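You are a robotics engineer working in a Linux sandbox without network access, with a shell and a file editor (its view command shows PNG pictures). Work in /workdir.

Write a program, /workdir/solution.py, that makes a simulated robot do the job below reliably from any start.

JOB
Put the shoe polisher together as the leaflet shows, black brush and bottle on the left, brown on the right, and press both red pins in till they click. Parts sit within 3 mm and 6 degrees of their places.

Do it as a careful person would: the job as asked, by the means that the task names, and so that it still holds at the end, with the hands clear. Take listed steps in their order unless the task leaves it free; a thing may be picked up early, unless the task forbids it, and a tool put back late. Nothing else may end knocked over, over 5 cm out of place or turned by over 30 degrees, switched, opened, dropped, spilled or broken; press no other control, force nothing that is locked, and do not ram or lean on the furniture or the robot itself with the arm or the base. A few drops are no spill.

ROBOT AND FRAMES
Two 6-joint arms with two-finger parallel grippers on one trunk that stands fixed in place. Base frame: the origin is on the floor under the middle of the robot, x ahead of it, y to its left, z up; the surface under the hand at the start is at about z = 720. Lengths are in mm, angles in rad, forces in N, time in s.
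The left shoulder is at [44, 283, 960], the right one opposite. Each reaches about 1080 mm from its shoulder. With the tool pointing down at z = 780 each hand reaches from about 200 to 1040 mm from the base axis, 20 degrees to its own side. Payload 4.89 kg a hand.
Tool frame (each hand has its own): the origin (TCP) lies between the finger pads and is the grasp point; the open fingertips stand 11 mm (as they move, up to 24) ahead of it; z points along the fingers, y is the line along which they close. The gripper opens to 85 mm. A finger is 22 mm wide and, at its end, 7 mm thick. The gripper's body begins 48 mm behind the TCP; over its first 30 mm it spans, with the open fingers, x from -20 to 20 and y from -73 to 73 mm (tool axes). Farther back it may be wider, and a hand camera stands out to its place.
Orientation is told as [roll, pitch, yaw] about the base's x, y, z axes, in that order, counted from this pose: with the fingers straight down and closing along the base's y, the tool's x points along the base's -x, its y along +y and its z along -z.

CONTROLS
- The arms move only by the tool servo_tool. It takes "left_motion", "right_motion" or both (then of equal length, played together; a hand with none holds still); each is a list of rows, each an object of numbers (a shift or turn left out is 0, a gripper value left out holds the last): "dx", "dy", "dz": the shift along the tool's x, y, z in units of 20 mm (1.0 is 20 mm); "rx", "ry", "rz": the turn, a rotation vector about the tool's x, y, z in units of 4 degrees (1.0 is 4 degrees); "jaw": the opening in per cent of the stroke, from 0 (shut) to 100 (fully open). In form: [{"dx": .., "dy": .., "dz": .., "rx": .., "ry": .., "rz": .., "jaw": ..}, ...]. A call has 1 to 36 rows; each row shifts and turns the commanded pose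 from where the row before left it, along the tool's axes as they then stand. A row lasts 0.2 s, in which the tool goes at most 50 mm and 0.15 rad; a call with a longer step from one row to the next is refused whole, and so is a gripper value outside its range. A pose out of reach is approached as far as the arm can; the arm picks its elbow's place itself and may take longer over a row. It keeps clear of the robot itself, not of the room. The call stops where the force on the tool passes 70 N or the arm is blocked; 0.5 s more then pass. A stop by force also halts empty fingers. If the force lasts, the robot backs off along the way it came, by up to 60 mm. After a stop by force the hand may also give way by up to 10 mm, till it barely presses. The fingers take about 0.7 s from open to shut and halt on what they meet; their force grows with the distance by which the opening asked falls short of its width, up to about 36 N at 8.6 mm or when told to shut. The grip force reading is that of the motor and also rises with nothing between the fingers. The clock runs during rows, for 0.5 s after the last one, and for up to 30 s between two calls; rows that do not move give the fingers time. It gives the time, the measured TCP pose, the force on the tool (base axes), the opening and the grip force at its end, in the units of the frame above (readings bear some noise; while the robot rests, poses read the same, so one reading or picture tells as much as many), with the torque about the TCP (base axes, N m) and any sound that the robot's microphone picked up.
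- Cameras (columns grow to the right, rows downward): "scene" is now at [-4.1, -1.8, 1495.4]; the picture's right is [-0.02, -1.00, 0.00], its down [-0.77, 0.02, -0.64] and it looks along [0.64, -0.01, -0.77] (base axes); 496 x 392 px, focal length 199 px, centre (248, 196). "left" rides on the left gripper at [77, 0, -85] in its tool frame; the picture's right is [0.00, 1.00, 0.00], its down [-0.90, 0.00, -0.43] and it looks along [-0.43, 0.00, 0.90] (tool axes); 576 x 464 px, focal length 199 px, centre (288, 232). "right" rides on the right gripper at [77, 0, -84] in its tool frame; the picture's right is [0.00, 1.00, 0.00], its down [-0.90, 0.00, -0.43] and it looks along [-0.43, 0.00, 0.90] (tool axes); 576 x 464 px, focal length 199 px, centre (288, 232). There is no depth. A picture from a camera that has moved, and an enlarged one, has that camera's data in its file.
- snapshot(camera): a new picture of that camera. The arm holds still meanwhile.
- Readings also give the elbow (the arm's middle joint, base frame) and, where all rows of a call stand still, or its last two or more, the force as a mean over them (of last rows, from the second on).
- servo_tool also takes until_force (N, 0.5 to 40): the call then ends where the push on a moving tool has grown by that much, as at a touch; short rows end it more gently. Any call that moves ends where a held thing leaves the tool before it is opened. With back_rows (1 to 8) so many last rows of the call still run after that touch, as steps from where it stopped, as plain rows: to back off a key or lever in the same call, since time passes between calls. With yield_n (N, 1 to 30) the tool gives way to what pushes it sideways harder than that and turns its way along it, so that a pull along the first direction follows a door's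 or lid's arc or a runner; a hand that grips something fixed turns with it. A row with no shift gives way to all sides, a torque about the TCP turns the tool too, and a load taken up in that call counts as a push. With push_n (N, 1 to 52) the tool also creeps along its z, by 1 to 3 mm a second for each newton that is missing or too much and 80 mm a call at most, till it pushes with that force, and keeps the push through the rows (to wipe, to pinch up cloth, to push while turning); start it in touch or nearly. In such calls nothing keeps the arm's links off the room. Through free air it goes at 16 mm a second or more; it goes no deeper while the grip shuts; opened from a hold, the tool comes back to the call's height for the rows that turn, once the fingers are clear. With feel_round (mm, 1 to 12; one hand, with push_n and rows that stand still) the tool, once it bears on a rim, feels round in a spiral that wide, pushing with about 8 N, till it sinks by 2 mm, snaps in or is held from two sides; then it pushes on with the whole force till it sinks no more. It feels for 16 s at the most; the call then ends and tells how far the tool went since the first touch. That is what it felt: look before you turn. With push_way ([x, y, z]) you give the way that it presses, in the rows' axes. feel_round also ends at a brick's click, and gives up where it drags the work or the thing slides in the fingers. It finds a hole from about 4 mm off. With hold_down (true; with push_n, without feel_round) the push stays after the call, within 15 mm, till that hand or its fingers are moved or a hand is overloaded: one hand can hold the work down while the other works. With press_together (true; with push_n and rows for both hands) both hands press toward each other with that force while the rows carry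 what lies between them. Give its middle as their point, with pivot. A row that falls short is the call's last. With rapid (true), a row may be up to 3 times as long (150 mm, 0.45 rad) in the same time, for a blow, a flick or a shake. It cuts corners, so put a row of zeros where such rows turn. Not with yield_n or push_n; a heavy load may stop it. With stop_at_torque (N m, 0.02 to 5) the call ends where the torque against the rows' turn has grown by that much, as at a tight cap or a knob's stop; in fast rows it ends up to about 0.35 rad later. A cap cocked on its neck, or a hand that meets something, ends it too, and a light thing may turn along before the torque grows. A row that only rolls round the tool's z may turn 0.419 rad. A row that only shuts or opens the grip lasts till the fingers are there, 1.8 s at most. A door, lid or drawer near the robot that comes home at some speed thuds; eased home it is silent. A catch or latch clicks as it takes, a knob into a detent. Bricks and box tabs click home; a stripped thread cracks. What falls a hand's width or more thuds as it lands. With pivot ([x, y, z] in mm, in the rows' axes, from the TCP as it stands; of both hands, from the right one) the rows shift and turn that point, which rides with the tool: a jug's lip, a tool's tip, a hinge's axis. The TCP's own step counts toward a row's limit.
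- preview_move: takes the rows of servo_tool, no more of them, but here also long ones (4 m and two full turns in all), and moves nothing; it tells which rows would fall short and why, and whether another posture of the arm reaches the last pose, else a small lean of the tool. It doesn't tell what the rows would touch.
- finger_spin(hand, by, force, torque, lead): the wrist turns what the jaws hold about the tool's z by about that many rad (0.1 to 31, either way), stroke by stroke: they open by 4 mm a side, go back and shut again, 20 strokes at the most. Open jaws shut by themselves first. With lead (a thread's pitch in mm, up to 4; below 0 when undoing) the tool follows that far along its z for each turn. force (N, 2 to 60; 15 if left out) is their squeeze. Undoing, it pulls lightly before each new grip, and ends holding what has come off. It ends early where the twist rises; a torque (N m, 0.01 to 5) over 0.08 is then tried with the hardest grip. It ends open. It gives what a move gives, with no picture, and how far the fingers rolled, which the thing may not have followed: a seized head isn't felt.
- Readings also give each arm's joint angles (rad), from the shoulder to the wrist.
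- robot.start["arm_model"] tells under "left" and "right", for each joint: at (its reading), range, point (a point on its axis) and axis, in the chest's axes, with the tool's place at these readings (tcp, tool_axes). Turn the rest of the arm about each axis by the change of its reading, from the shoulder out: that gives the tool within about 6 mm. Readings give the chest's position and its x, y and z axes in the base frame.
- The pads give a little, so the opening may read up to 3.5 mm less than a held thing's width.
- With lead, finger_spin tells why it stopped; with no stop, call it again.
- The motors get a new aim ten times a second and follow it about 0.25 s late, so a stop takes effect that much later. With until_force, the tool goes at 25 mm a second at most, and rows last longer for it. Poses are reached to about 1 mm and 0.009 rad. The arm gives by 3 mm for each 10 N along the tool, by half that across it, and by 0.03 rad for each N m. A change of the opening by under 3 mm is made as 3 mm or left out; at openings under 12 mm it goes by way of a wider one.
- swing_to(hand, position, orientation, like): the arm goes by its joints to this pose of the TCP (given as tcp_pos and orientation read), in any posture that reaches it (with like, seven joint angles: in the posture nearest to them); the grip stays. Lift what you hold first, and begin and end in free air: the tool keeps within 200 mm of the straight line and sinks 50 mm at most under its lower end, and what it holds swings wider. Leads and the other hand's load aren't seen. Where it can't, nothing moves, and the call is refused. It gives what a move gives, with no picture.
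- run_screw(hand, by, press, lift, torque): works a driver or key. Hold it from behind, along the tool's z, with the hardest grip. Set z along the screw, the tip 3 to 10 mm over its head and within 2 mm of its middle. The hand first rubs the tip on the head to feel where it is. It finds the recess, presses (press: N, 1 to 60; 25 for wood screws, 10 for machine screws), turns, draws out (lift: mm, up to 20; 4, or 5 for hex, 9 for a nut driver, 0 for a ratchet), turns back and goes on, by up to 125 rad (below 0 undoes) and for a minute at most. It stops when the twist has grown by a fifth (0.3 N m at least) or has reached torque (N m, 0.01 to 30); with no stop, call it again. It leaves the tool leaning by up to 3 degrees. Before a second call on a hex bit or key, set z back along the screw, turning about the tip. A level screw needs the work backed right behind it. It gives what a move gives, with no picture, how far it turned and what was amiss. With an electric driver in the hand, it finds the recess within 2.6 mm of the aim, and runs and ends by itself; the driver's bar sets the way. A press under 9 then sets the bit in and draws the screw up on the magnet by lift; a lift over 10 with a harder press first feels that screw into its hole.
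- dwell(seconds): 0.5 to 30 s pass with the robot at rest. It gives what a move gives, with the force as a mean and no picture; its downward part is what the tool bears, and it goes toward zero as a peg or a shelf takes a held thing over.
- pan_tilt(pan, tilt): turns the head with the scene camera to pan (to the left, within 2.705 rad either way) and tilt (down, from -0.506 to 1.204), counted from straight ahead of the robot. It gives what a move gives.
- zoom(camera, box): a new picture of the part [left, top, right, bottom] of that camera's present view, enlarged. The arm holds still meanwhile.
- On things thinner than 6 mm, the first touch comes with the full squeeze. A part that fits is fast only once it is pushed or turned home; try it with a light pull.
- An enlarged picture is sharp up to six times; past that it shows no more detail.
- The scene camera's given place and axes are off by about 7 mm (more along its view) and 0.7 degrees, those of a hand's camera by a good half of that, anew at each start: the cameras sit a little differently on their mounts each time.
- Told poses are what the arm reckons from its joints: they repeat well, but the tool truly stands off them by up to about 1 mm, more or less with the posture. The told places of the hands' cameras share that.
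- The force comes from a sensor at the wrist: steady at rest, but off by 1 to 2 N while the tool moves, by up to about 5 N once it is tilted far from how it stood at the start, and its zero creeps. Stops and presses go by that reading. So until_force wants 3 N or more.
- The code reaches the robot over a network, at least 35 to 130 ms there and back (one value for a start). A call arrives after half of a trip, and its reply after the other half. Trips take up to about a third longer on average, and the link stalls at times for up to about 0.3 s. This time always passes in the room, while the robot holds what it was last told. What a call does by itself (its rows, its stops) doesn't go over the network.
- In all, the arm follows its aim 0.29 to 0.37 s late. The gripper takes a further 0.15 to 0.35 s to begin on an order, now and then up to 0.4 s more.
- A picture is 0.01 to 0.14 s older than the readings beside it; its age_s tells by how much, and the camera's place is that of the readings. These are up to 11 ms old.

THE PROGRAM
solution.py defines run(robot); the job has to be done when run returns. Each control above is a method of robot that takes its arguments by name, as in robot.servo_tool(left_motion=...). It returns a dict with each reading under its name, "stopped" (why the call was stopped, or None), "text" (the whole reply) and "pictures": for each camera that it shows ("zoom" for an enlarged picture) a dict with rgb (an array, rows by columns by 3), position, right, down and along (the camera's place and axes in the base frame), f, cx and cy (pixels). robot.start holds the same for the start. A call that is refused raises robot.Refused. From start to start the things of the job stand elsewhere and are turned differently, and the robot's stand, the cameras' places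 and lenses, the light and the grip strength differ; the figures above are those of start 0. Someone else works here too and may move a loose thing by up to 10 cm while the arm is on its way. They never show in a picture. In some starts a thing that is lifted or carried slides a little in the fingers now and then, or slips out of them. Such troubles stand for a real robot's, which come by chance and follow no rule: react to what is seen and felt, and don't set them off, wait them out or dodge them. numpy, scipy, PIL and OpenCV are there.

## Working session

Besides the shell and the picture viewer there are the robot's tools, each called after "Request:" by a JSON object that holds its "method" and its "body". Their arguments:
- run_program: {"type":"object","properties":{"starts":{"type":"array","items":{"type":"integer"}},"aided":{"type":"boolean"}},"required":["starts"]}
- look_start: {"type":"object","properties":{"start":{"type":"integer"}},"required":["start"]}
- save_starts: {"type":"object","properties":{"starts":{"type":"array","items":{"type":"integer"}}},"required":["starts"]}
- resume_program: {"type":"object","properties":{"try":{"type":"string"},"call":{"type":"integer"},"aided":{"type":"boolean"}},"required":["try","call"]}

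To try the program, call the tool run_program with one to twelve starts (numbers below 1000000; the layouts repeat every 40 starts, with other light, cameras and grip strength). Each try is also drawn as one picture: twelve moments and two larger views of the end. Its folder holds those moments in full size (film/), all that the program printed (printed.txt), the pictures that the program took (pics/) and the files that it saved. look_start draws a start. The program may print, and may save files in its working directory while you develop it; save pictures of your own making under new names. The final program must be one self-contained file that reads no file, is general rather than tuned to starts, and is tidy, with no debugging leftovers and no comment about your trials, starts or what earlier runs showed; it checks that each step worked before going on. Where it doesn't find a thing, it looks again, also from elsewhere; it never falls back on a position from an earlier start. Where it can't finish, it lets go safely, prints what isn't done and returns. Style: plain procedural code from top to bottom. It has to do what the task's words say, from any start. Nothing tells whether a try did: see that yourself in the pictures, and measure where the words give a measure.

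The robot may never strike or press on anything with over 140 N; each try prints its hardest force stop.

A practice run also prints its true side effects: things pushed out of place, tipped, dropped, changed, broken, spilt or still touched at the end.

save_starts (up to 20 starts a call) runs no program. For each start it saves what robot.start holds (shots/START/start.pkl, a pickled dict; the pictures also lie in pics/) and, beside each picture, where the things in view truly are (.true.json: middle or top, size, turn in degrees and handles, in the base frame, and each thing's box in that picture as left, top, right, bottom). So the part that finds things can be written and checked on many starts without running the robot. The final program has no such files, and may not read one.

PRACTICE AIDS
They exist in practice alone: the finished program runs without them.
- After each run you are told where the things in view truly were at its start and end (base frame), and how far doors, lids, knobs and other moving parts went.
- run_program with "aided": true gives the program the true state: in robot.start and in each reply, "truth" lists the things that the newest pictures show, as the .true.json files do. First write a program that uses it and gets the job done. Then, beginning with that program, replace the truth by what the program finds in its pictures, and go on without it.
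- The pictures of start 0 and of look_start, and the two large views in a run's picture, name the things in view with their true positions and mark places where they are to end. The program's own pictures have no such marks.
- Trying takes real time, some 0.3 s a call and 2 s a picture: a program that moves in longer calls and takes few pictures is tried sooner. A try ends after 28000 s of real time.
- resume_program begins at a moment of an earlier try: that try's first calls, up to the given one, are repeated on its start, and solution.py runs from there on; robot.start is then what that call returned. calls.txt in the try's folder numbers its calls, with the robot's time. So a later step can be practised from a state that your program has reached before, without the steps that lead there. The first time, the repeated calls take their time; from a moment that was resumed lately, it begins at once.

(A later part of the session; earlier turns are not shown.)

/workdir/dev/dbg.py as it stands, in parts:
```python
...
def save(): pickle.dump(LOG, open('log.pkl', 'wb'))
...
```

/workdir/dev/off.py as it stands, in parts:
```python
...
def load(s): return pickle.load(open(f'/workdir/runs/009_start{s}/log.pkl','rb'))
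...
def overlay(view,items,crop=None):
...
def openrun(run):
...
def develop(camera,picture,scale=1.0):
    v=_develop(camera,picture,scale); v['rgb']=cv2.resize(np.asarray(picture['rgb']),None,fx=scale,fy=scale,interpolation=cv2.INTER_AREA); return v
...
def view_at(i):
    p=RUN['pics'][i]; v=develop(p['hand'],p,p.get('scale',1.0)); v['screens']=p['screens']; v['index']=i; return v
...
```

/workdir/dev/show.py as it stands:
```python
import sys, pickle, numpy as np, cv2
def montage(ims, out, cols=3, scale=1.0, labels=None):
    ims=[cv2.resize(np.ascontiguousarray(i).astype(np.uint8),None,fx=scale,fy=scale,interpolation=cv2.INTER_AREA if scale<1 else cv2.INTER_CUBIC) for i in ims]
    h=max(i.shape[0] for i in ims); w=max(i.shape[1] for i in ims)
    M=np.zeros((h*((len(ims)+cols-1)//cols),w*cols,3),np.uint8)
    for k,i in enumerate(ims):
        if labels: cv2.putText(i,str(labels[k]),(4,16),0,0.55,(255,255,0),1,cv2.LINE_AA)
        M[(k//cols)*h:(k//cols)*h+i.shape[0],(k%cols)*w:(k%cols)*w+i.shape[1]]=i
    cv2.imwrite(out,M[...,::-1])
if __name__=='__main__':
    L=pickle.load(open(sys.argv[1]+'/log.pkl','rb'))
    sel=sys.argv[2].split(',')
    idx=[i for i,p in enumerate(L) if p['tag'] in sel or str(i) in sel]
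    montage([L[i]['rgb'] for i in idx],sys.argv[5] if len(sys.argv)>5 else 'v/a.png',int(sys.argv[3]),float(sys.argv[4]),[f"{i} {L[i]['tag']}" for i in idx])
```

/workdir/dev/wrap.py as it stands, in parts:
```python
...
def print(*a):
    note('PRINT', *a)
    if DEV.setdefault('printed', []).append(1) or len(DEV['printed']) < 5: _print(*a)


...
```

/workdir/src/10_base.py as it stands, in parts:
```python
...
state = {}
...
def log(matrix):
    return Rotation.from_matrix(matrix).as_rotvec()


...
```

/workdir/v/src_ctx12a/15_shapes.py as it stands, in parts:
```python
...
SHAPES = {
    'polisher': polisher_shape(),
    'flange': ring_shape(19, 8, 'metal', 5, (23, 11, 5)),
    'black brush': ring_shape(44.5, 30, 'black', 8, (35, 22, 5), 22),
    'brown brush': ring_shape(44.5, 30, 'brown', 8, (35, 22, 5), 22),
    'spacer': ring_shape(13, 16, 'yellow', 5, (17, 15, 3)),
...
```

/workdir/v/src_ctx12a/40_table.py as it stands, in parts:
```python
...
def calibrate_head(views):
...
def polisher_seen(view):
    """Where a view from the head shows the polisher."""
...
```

Request:
{"method": "run_program", "body": {"starts": [146], "aided": true}}

```text
start 146: the program ran to its end; ended at 234 s after 113 calls; force stops 0; side effects: none; picture: runs/055_start146/film.png
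truly, at the start (base frame, mm): metal flange middle [735.0, 370.0, 747.0], turned 0.0 degrees; black brush wheel middle [845.0, 415.0, 772.0], turned 0.0 degrees; yellow spacer middle [735.0, 470.0, 742.0], turned 180.0 degrees; felt buff middle [845.0, 482.0, 771.0], turned -1.0 degrees; metal flange middle [735.0, 420.0, 747.0], turned 0.0 degrees; green splash guard middle [872.0, 346.0, 736.0], turned 103.0 degrees; black cream bottle middle [662.0, 296.0, 766.0], turned 63.0 degrees; metal flange middle [735.0, -210.0, 747.0], turned 0.0 degrees; brown brush wheel middle [845.0, -255.0, 772.0], turned 0.0 degrees; yellow spacer middle [735.0, -310.0, 742.0], turned 180.0 degrees; felt buff middle [845.0, -322.0, 771.0], turned -1.0 degrees; metal flange middle [735.0, -260.0, 747.0], turned 0.0 degrees; green splash guard middle [906.0, -128.0, 731.0], turned 79.0 degrees; brown cream bottle middle [642.0, -177.0, 766.0], turned -156.0 degrees; red locking pin middle [609.0, 486.0, 736.0], turned 79.0 degrees; red locking pin middle [627.0, -260.0, 736.0], turned -4.0 degrees
truly, at the end (base frame, mm): metal flange middle [750.0, 158.0, 795.0], turned 180.0 degrees; black brush wheel middle [845.0, 415.0, 772.0], turned 0.0 degrees; yellow spacer middle [735.0, 470.0, 742.0], turned 180.0 degrees; felt buff middle [845.0, 482.0, 771.0], turned -1.0 degrees; metal flange middle [735.0, 420.0, 747.0], turned 0.0 degrees; green splash guard middle [872.0, 346.0, 736.0], turned 103.0 degrees; black cream bottle middle [662.0, 296.0, 766.0], turned 63.0 degrees; metal flange middle [750.0, 2.0, 795.0], turned -180.0 degrees; brown brush wheel middle [845.0, -255.0, 772.0], turned 0.0 degrees; felt buff middle [845.0, -322.0, 771.0], turned -1.0 degrees; metal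 flange middle [735.0, -260.0, 747.0], turned 0.0 degrees; green splash guard middle [906.0, -128.0, 731.0], turned 79.0 degrees; brown cream bottle middle [642.0, -177.0, 766.0], turned -156.0 degrees; red locking pin middle [609.0, 486.0, 736.0], turned 79.0 degrees; red locking pin middle [627.0, -260.0, 736.0], turned -4.0 degrees; shoe polisher middle [750.0, 80.0, 777.0], turned -90.0 degrees
Traceback (most recent call last):
  File "solution.py", line 2403, in _
    globals().get('MAIN', f)(Spy(robot))
    ~~~~~~~~~~~~~~~~~~~~~~~~^^^^^^^^^^^^
  File "solution.py", line 2226, in run
    assemble()
    ~~~~~~~~^^
  File "solution.py", line 2180, in assemble
    keep_watch()
    ~~~~~~~~~~^^
  File "solution.py", line 2297, in <lambda>
    globals()[name] = lambda *a, **k: g(f, *a, **k)
                                      ~^^^^^^^^^^^^
  File "solution.py", line 2425, in _
    if DEV['calls'] > 110: raise RuntimeError('enough')
                           ^^^^^^^^^^^^^^^^^^^^^^^^^^^^
RuntimeError: enough
```

```bash
cd /workdir; cp v/final_054.py solution.py; grep -E "NOTE|watch|FOUND" runs/055_start146/trace.txt | cut -c1-220; sed -n 1,40p dev/t_plan.py; ls dev
```

```text
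[  24   36.1] NOTE calib left True [749.9  79.8 730.1] [-1.9  0.9  1.7]
[  28   48.0] NOTE calib left True [750.2  79.9 728.9] [-2.   0.3  2.8]
[  48   80.4] NOTE calib right True [749.6  80.5 729.7] [ 3.3 -1.   7.1]
[  52   92.3] NOTE calib right True [749.8  80.4 728.5] [ 3.5 -1.7  8.3]
[  57   98.5] FOUND 37.6s missing {}
[  58   98.5] look 29 scene head_views<keep_watch<assemble
[  59   98.5] look 30 scene head_views<keep_watch<assemble
[  60   98.5] look 31 scene head_views<keep_watch<assemble
[  60   98.5] watch 0 gu85 gu83 bu89 bu83 bl62 br67 bl84 br76 sp82 sp64 pi68 pi61 fl76 fl59 fl70 fl65
[  87  184.4] look 38 scene head_views<keep_watch<assemble
[  88  184.4] look 39 scene head_views<keep_watch<assemble
[  89  184.4] look 40 scene head_views<keep_watch<assemble
[  89  184.4] watch 1 gu84 gu83 bu91 bu83 bl59 br69 bl84 br76 sp82 sp64 pi69 pi61 fl75 fl73 fl68
    keep_watch()
[ 113  233.6] NOTE memory 373 MB cpu 50
"""Plans the whole job on cached worlds."""
exec(open('/workdir/dev/off.py').read())
import os
def lean_of(p): return degrees_between(p[:3,2],-Z)
for s in sys.argv[1:]:
    if os.path.exists(f'/workdir/dev/world{s}.pkl'):
        W,B=pickle.load(open(f'/workdir/dev/world{s}.pkl','rb')); state.update(base=B,things=[],cradles=[])
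        for n,p in W: new_thing(n,p)
    else:
        r,_,k=s.partition(':'); restore(openrun(r)['plans'][int(k or 0)])
    steps=leaflet_steps(); out=[f'{s} x{state["base"]["left"][0,3]:.0f}:']; T=time.time(); t=T
    def carry_out(thing,job):
        global t
        d=f"{job['hand'][0]}{job['cost']:.1f}"+(f"/{lean_of(job['pick']):.0f}/{lean_of(job['put']):.0f}" if job['cost']>1.5 else '')+'a'*(job['grip']['entry'] is not job['grip']['pose'])+(f"({time.time()-t:.0f}s)" if time.time()-t>7 else ''); t=time.time()
        if 'number' in job['goal']:
            if job['cost']>1.5: out.append(f"{thing['name'][:2]}:{d}")
            thing['fitted']=job['goal']['number']; thing['pose']=job['goal']['final']
        else: out.append(f"[{thing['name']} {thing['pose'][:2,3].round()} aside {d} to {job['to'][:2,3]}]"); thing['pose']=job['to']
        return True
    def fake(hand,*T,**k):
        state['aim'][hand]=T[-1]
    move=fake; travel=lambda hand,end,**k: fake(hand,end) or True; use=lambda h:None; tool=lambda h:state['aim'][h]; state.setdefault('aim',{})
    def look_again(t): out.append(f"<{t['name']} {t['pose'][:2,3].round()}>")
    keep_watch=lambda:None; search=lambda l:None; measure_polisher=lambda:None; second_opinion=lambda n:None
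    assemble()
    print(*out,'MISSING' if any(missing(n) for n in PARTS) else '','LEFT',[st['name'] for st in still_to_do()][:2],f'{time.time()-T:.0f}s',flush=True)
b_collect.py
b_eval.py
brief.sh
cal.pkl
casts.py
dbg.py
end.py
lint.py
m_body.py
m_body2.py
m_grip.py
m_guard.py
m_parts.py
meas.py
mini.py
moves.py
odd.py
off.py
pm.py
q.pkl
q2.pkl
resume.py
show.py
slips.py
sub.py
t_cf.py
t_col.py
t_dbg.py
t_drop.py
t_far.py
t_guard.py
t_held.py
t_mk.py
t_plan.py
t_survey.py
t_sv.py
t_world.py
tr.sh
v.py
world1.pkl
world12.pkl
world14.pkl
world15.pkl
world16.pkl
world18.pkl
world19.pkl
world3.pkl
world4.pkl
world6.pkl
world7.pkl
world8.pkl
wrap.py
```

```bash
cd /workdir; cat dev/off.py; ls runs/054_start146/pics | grep json | sed -n 25,42p | tr '\n' ' '; sed -n 50,64p runs/054_start146/calls.txt
```

```text
"""Offline helpers: exec the sources and draw overlays."""
import glob, pickle, sys, time
sys.path.insert(0,'/workdir/dev')
from show import montage
for f in sorted(glob.glob('/workdir/src/*.py')): exec(compile(open(f).read(),f,'exec'))
np.set_printoptions(suppress=True,precision=2,linewidth=160)
STARTS=[1,3,4,6,7,8,12,14,15,16,18,19]
def load(s): return pickle.load(open(f'/workdir/runs/009_start{s}/log.pkl','rb'))
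def true_machine(L):
    F=np.array([t['centre'] for t in L[0]['truth'] if 'spacer' in t['name']]+[t['centre'] for p in L for t in p['truth'] if 'spacer' in t['name']])
    return vec(np.median(F[:,0])+15,(F[:,1].max()+F[:,1].min())/2,729)
def overlay(view,items,crop=None):
    im=np.ascontiguousarray(view['rgb'].astype(np.uint8)); allp=[]
    for form,pose,*rest in items:
        e=visible_edges(form,pose,view,rest[0] if rest else [])
        if not len(e): continue
        px=project(view,apply(inv(viewpoint(view))@pose,e[:,0])); allp.append(px)
    k=1
    if crop and allp:
        a=np.vstack(allp); c=(a.max(0)+a.min(0))/2; h=(a.max(0)-a.min(0)).max()*0.65+6; k=crop/2/h
        im=cv2.warpAffine(im,np.array([[k,0,crop/2-k*c[0]],[0,k,crop/2-k*c[1]]]),(crop,crop),flags=cv2.INTER_CUBIC); allp=[(p-c)*k+crop/2 for p in allp]
    elif crop: return np.zeros((crop,crop,3),np.uint8)
    for px in allp:
        for p in px: cv2.circle(im,tuple(np.round(p*8).astype(int).tolist()),9,(255,0,255),-1,cv2.LINE_AA,3)
    return im
NAME={'metal flange':'flange','black brush wheel':'black brush','brown brush wheel':'brown brush','yellow spacer':'spacer','felt buff':'buff','black cream bottle':'black bottle','brown cream bottle':'brown bottle','green splash guard':'guard','red locking pin':'pin'}
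def views_of(L,tags):
    V=[]
    for p in L:
        if p['tag'] in tags:
            v=develop(p['hand'],p)
            if p['hand']!='scene': v['screens']=[solids(gripper_shape(p['gap']),inv(state['base'][p['hand']])@frame(p['tcp'],p['R']))]
            V.append(v)
    return V
def openrun(run):
    global RUN
    f=glob.glob(f'/workdir/runs/{run}*/log.pkl')[0]; RUN=pickle.load(open(f,'rb'))
    if RUN['pics'] and 'at' in RUN['pics'][0]:
        raw=np.fromfile(f.replace('log.pkl','pics.bin'),np.uint8)
        class Lazy(dict):
            def __missing__(p,k):
                if k!='rgb': raise KeyError(k)
                return cv2.imdecode(raw[p['at']:p['at']+p['n']],cv2.IMREAD_COLOR)
        RUN['pics']=[Lazy(p) for p in RUN['pics']]
    restore(RUN['plans'][0] if RUN['plans'] else RUN['end']); state['mat']={c:[] for c in state['base']}
    for p in RUN['pics'][:30]:
        if p['hand']=='scene' or p['f']<300: learn_mat(p['hand'],p)
    return RUN
_develop=develop
def develop(camera,picture,scale=1.0):
    v=_develop(camera,picture,scale); v['rgb']=cv2.resize(np.asarray(picture['rgb']),None,fx=scale,fy=scale,interpolation=cv2.INTER_AREA); return v
def restore(s):
    state.update({k:(dict(v) if isinstance(v,dict) else v) for k,v in s.items() if k not in('things','mat')}); state['cradles']=list(s['cradles'])
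    state['things']=[dict(t,form=SHAPES.get(t['name'],SHAPES['flange']),tried=list(t['tried'])) for t in s['things']]
def view_at(i):
    p=RUN['pics'][i]; v=develop(p['hand'],p,p.get('scale',1.0)); v['screens']=p['screens']; v['index']=i; return v
def drawn(i,after=None,names=None):
    """Picture i with the things as known at picture `after`."""
    pics=RUN['pics']; after=i+1 if after is None else after
    restore(pics[after]['state'] if after<len(pics) else RUN['end']); v=develop(pics[i]['hand'],pics[i]); v['screens']=pics[i]['screens']
    return overlay(v,[(t['form'],t['pose'],known(t)) for t in state['things'] if not names or t['name'] in names])
def thing_near(name,p): return min((t for t in state['things'] if t['name']==name),key=lambda t:np.linalg.norm(t['pose'][:3,3]-p))
def is_loose(t): return not t['fitted'] and t['name'] in PARTS
051_zoom.json 054_zoom.json 055_zoom.json 059_zoom.json 060_zoom.json 070_zoom.json 071_zoom.json 072_zoom.json 073_zoom.json 074_zoom.json 076_zoom.json 077_zoom.json 080_zoom.json 081_zoom.json 084_zoom.json 085_zoom.json 087_zoom.json 088_zoom.json 50 86.5 s servo_tool
51 89.8 s servo_tool
52 91.3 s servo_tool
53 92.4 s servo_tool
54 98.4 s servo_tool
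55 99.5 s servo_tool
56 99.5 s zoom
57 99.6 s zoom
58 99.7 s zoom
59 99.8 s zoom
60 129.8 s zoom
61 129.9 s zoom
62 130.0 s zoom
63 134.3 s servo_tool
64 135.3 s servo_tool
```

```bash
cd /workdir; export OMP_NUM_THREADS=1; cat > v/t.py <<'E'
exec(open('/workdir/dev/off.py').read())
import json, os
from PIL import Image
openrun('055_start146')
print('055 mount', state['mount']['scene'][:3,3], np.degrees(log(state['mount']['scene'][:3,:3])))
def d(p): return p[:3,3].round(2), round(float(np.degrees(log(p[:3,:3])[2])),2)
print('055 seen', d(polisher_seen(view_at(29))))
def pic(n):
    j=json.load(open(f'runs/054_start146/pics/{n:03d}_zoom.json')); j['rgb']=np.asarray(Image.open(f'runs/054_start146/pics/{n:03d}_zoom.png').convert('RGB')); return j
sc=[int(f[:3]) for f in sorted(os.listdir('runs/054_start146/pics')) if f.endswith('zoom.json') and json.load(open('runs/054_start146/pics/'+f))['position'][2]>1400]
print(sc[:20])
def V(n):
    v=develop('scene',pic(n)); v['screens']=RUN['pics'][29]['screens']; return v
print('054 pic, 055 mount', d(polisher_seen(V(sc[5]))))
keep=state['mount']['scene']
state['mount']['scene']=np.eye(4)
calibrate_head([V(n) for n in sc[1:5]])
print('054 mount', state['mount']['scene'][:3,3], np.degrees(log(state['mount']['scene'][:3,:3])))
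print('054 pic, 054 mount', d(polisher_seen(V(sc[5]))), d(polisher_seen(V(sc[1]))))
ims=[]
v=V(sc[5]); ims.append(overlay(v,[(SHAPES['polisher'],np.eye(4))],600)); ims.append(overlay(v,[(SHAPES['polisher'],polisher_seen(v))],600))
state['mount']['scene']=keep; ims.append(overlay(v,[(SHAPES['polisher'],np.eye(4))],600))
Image.fromarray(np.hstack(ims)).save('v/a.png')
E
timeout 200 python3 v/t.py
```

```text
055 mount [  1.21  -1.09 -19.62] [-0.07 -0.06  0.2 ]
055 seen (array([ 0.38,  0.01, -0.  ]), -0.11)
[6, 70, 71, 72, 73, 74, 76, 77, 102, 102, 102, 102, 102, 102, 107, 107, 107, 108, 108, 108]
054 pic, 055 mount (array([ 0.31, -0.03,  0.  ]), -0.12)
054 mount [ -8.15 -18.75 -14.74] [-0.84  0.43  0.13]
054 pic, 054 mount (array([ 4.2 ,  0.34, -0.  ]), 0.01) (array([ 4.24,  0.27, -0.  ]), 0.0)
```

View /workdir/v/a.png

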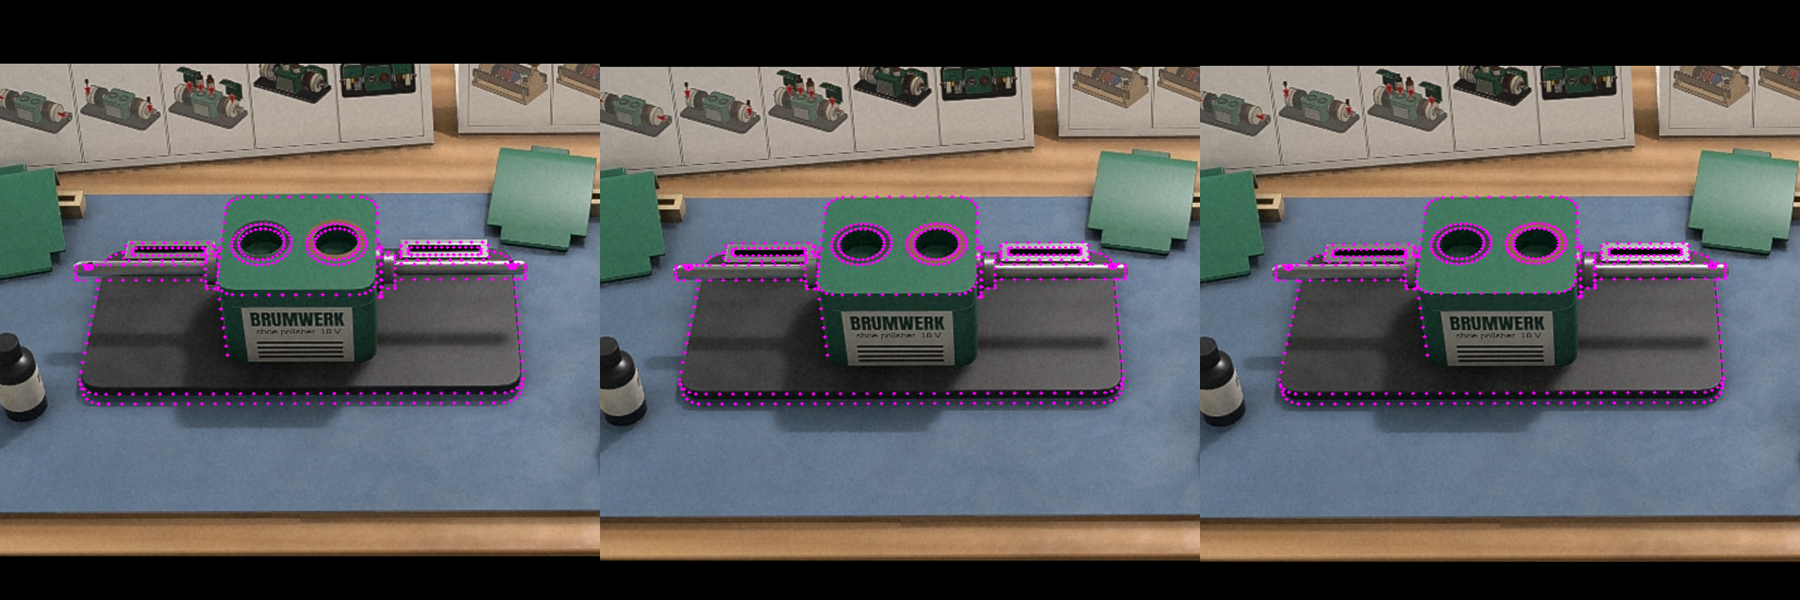

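```bash
cd /workdir; sed -n 1,210p src/35_search.py
```

```text
# ---------------------------------------------------------------- searching

def over(piece, points):
    return (abs(points[..., :2] - piece['pose'][:2, 3]) < piece['half'][:2]).all(-1)


def polisher_pose():
    return state['things'][0]['pose'] if state['things'] else np.eye(4)


def ground(points):
    """The height of what lies under points: the polisher's plate, the mat or the table."""
    return np.where(over(PLATE, apply(inv(polisher_pose()), points)), 12.0, np.where(over(MAT, points), 0.0, -9.0))


def sharpness(view, point):
    """Pixels for each mm at a point, or 0 where the view doesn't hold it."""
    camera = viewpoint(view)
    seen = apply(inv(camera), point)
    covered = view['screens'] and hidden(join(view['screens']), point[None], camera[:3, 3])[0]
    return view['f'] / seen[2] if seen[2] > 25 and in_picture(view, project(view, seen)) and not covered else 0.0


def open_pixels(view, others):
    """Where in a view no known thing is; what is flat doesn't count."""
    mask = np.ones(view['edges'].shape[1:], np.uint8)
    into = inv(viewpoint(view))
    for group in others + view['screens']:
        for corners in group['corners'][group['corners'][..., 2].max(1) > 15]:
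            seen = apply(into, corners)
            if (seen[:, 2] > 8).sum() > 2:
                pixels = np.clip(project(view, seen[seen[:, 2] > 8]), -8000, 8000)
                cv2.fillConvexPoly(mask, cv2.convexHull(np.rint(pixels).astype(np.int32)), 0)
    return mask.astype(np.float32)


def evidence(form, view, others, spot):
    """A view's colours and edges round a spot, without the known things, at two scales that suit the shape."""
    into = inv(viewpoint(view))
    seen = apply(into, spot)
    size = form['size'] * view['f'] / max(seen[2], 60)
    low, high = (np.clip(project(view, seen) + sign * 3 * size, 0, view['limit'] - 8).astype(int) for sign in (-1, 1))
    window = np.s_[low[1]:high[1] + 8, low[0]:high[0] + 8]
    mask, shrink = open_pixels(view, others)[window] / 100, min(1.0, 45 / size)
    colours, edges = (np.array([resized(layer[window] * mask, shrink) for layer in layers])
                      for layers in (view['colours'], view['edges']))
    scales = []
    for sigma in (max(0.09 * size * shrink, 1.3), max(0.03 * size * shrink, 0.8)):
        lines = blurred(edges, sigma)
        lines = np.clip((lines - 0.6 * lines.mean(0)) * (1 + sigma), 0, 1)
        scales.append([np.pad(maps, ((0, 0), (1, 1), (1, 1))) for maps in (blurred(colours, sigma), lines)])
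    centre = (view['centre'] - low + 0.5) * shrink + 0.5
    return {'into': into, 'f': view['f'] * shrink, 'centre': centre, 'scales': scales}


def rate(form, poses, clues, scale):
    """How well a shape at each of many poses explains the colours and edges."""
    skin, edges = form['few skin'], form['few edges']
    total = np.zeros(len(poses))
    for clue in clues:
        colours, lines = clue['scales'][scale]
        placed = (clue['into'] @ poses).astype(np.float32)
        axes, origins = placed[:, :3, :3].transpose(0, 2, 1), placed[:, None, :3, 3]
        eyes = -(origins @ placed[:, :3, :3])
        facing = np.maximum((unit(eyes[:, 0]) @ skin[:, 3:6].T), 0) * skin[:, 6]
        shades = lookup(colours, skin[:, 7].astype(int), project(clue, skin[:, :3] @ axes + origins))
        total += (facing * shades).sum(1) / (0.5 * facing.sum(1) + skin[:, 6].sum() / 8)
        which, edge = np.nonzero(showing(edges, eyes[:, 0]))
        seen, tangents = ((edges[:, k] @ axes)[which, edge] for k in (0, 1))
        seen += origins[which, 0]
        hits = lookup(lines, edge_bins(edge_normals(seen, tangents)), project(clue, seen))
        total += 2 * np.bincount(which, hits, len(poses)) / np.maximum(np.bincount(which, None, len(poses)), 1)
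    return total / len(clues)


def jostle(poses, mm, degrees, rng):
    """Copies of poses, each shifted and turned at random; mm and degrees are the spreads along x, y, z."""
    moved = poses.copy()
    moved[:, :3, 3] += rng.normal(0, 1, (len(poses), 3)) * mm
    moved[:, :3, :3] = exp(np.radians(rng.normal(0, 1, (len(poses), 3)) * degrees)) @ poses[:, :3, :3]
    return moved


def best_poses(form, spot, clues, rng):
    """The poses near a spot that explain the views best: many tries, of which the better ones are refined."""
    size, count, leans = form['size'], 900, form['kind'] == 'guard'
    floor = 0.0 if form['kind'] == 'polisher' else ground(spot)
    tries = []
    for rest in form['rests']:
        poses = np.tile(shifted(rest, vec(*spot[:2], floor)), (count, 1, 1))
        poses[:, :3, :3] = exp(np.radians(form['sway']) * rng.uniform(-1, 1, (count, 1)) * Z) @ rest[:3, :3]
        poses = jostle(poses, vec(0.25, 0.25, 0) * size, 0, rng)
        if leans:
            poses[::2] = jostle(poses[::2], 0, vec(18, 18, 0), rng)
            poses[::2, 2, 3] = floor - (poses[::2, 2, :3] @ form['hull'].T).min(1)
        tries.append(poses[np.argsort(-rate(form, poses, clues, 0))[:40 // len(form['rests'])]])
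    poses = np.vstack(tries)
    for stage, spread in enumerate((1, 1, 0.7, 0.7, 0.5, 0.5, 0.35, 0.25, 0.2, 0.12, 0.08)):
        free = leans or stage > 5 and form['kind'] in ('ring', 'pin')
        brood = jostle(np.repeat(poses, 24, 0), spread * size * vec(0.12, 0.12, 0.08 * free),
                       spread * vec(7 * free, 7 * free, min(12, form['sway'] / 6)), rng).reshape(-1, 24, 4, 4)
        brood[:, 0] = poses
        scores = rate(form, brood.reshape(-1, 4, 4), clues, int(stage > 5)).reshape(-1, 24)
        order = np.argsort(-scores.max(1))[:max(int(0.75 * len(poses)), 4)]
        poses = brood[order, scores[order].argmax(1)]
    return poses[:2]


def colour_marks(form, pose, views, others):
    """The share of a shape's visible skin that has its colour, and of the space just round it that hasn't."""
    skin = form['few skin']
    points, normals = apply(pose, skin[:, :3]), skin[:, 3:6] @ pose[:3, :3].T
    screens = others + cradle(form, pose) + [solids([TABLE])]
    neighbours = [group for group in others if group['size'].max() < SHAPES['leaflet']['size'] - 20]
    inside, outside, witnesses = np.full(2, 1e-6), vec(0.24, 0.3), 0
    for view in views:
        camera = viewpoint(view)
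        weights = np.maximum((unit(camera[:3, 3] - points) * normals).sum(1), 0) * skin[:, 6]
        seen = apply(inv(camera), points)
        pixels = project(view, seen)
        free = in_picture(view, pixels) & (seen[:, 2] > 25) & (weights > 0)
        free[free] = ~hidden(join(screens + view['screens']), points[free], camera[:3, 3])
        shades = (lookup(view['colours'], skin[free, 7].astype(int), pixels[free]) + 100) / 200
        inside += weights[free] @ shades, weights[free].sum()
        if weights[free].sum() > 0.25 * weights.sum():
            witnesses += 1
            contour = cv2.convexHull(project(view, apply(inv(camera) @ pose, form['hull'])).astype(np.float32))[:, 0]
            contour = np.linspace(contour, np.roll(contour, 1, 0), 4, endpoint=False)
            lengths = np.linalg.norm(contour[1] - contour[0], axis=1) / np.ptp(contour[0], axis=0).max()
            spokes = contour - pixels.mean(0)
            halo = contour + 0.15 * spokes + 2 * unit(spokes)
            weights = lengths * in_picture(view, halo) * lookup(open_pixels(view, neighbours)[None], 0, halo)
            unlike = (100 - lookup(view['colours'], form['blocks'][0]['colour'], halo)) / 200
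            outside += (weights * unlike).sum(), weights.sum()
    return (inside[0] / inside[1], outside[0] / outside[1]) if witnesses >= min(2, len(views)) else (0.0, 0.0)


def settle(form, pose, views, others, doubt, span=0.0, basis=np.eye(4), wide=False):
    """Fits a shape from a rough pose, if wide from a very rough one; returns the pose and a mark from 0 to 1."""
    screens, reach = others + cradle(form, pose), np.clip(form['size'] / 12, 2, 4)
    if wide:
        reaches = form['size'] / vec(5, 5, 7, 7, 10, 14)
        pose = fit(form, pose, views, 3 * np.asarray(doubt), screens, span, reaches, basis)[0]
    reaches = (reach, reach, 0.7 * reach, 1.2, 0.9)
    pose, support, _ = fit(form, pose, views, doubt, screens, 0 if wide else span, reaches, basis)
    inside, outside = colour_marks(form, pose, views, others)
    return pose, float(np.sqrt(support * inside * outside))


def best_fit(fits, lead=0.0):
    """The fit with the best mark; the first one has a lead."""
    best = max(fits, key=lambda pair: pair[1])
    return best if best[1] > fits[0][1] + lead else fits[0]


def colour_votes(form, views, others, spots):
    """For a grid of spots, how much more the views show the shape's colours there than round about."""
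    votes, maps = np.zeros(spots.shape[:2]), []
    for view in views:
        mask = open_pixels(view, others)
        sigma = 0.2 * form['size'] * view['f'] / max(np.linalg.norm(viewpoint(view)[:3, 3] - spots, axis=2).min(), 150)
        shades = [(mask * view['colours'][piece['colour']] / 100 + mask) / 2
                  for piece in form['blocks'][:form['telltale']]]
        maps.append(blurred([mask] + shades, np.clip(sigma, 1, 14)).astype(np.float16))
    for rest in form['rests'][:2]:
        points = spots + (ground(spots) + rest[2, 3])[..., None] * Z
        sums = np.zeros((1 + form['telltale'], *votes.shape))
        for view, layers in zip(views, maps):
            seen = apply(inv(viewpoint(view)), points)
            pixels = project(view, seen)
            in_view = in_picture(view, pixels) & (seen[..., 2] > 25)
            sums += [lookup(layers, k, pixels) * in_view for k in range(len(layers))]
        votes = np.maximum(votes, form['telltale'] * sums[1:].min(0) / (sums[0] + 0.7))
    return votes - 0.8 * cv2.GaussianBlur(votes, (0, 0), 6)


def seek(form, views, others, low, high, count=1):
    """Looks for things of one shape between two corners on the table; returns (pose, mark), the best first."""
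    rng = np.random.default_rng(len(views))
    step = max(form['size'] / 4, 4.0)
    spots = np.stack(np.meshgrid(np.arange(low[0], high[0], step), np.arange(low[1], high[1], step), 0.0), -1)[:, :, 0]
    untried = np.ones(spots.shape[:2], bool)
    found, masked = [], list(others)
    votes = colour_votes(form, views, masked, spots)
    for _ in range(2 * count + 5):
        peak = np.unravel_index((votes * untried).argmax(), votes.shape)
        if votes[peak] * untried[peak] < 0.07 or sum(mark > SURE for _, mark in found) >= count:
            break
        untried &= np.linalg.norm(spots - spots[peak], axis=2) > form['size']
        spot = spots[peak] + form['rests'][0][:3, 3]
        near = sorted((view for view in views if sharpness(view, spot)), key=lambda view: -sharpness(view, spot))[:4]
        if not near:
            continue
        clues, pose, mark = [evidence(form, view, masked, spot) for view in near], None, -1.0
        for again in range(4):
            tries = best_poses(form, pose[:3, 3] if again % 2 else spot, clues, rng)
            pose, mark = best_fit([(pose, mark)] + [settle(form, start, near, masked, (4, 4, 4, 6, 6, 6), wide=wide)
                                                    for start in tries for wide in (False, True)])
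            if not (0.2 < mark < 0.9 if form['kind'] == 'guard' else 0.35 < mark < 0.6 and not again):
                break
        points = apply(pose, form['few skin'][:, :3])
        clash = masked and (distance(join(masked), points) < 0.5).mean() > 0.25
        grounded = -14 < points[:, 2].min() < 30 or form['kind'] == 'polisher' and abs(pose[2, 3]) < 50
        if mark > form['least'] and grounded and not clash:
            found.append((pose, mark))
            masked.append(solids(form['blocks'], pose))
            votes = colour_votes(form, views, masked, spots)
    return sorted(found, key=lambda pair: -pair[1])[:count]
```

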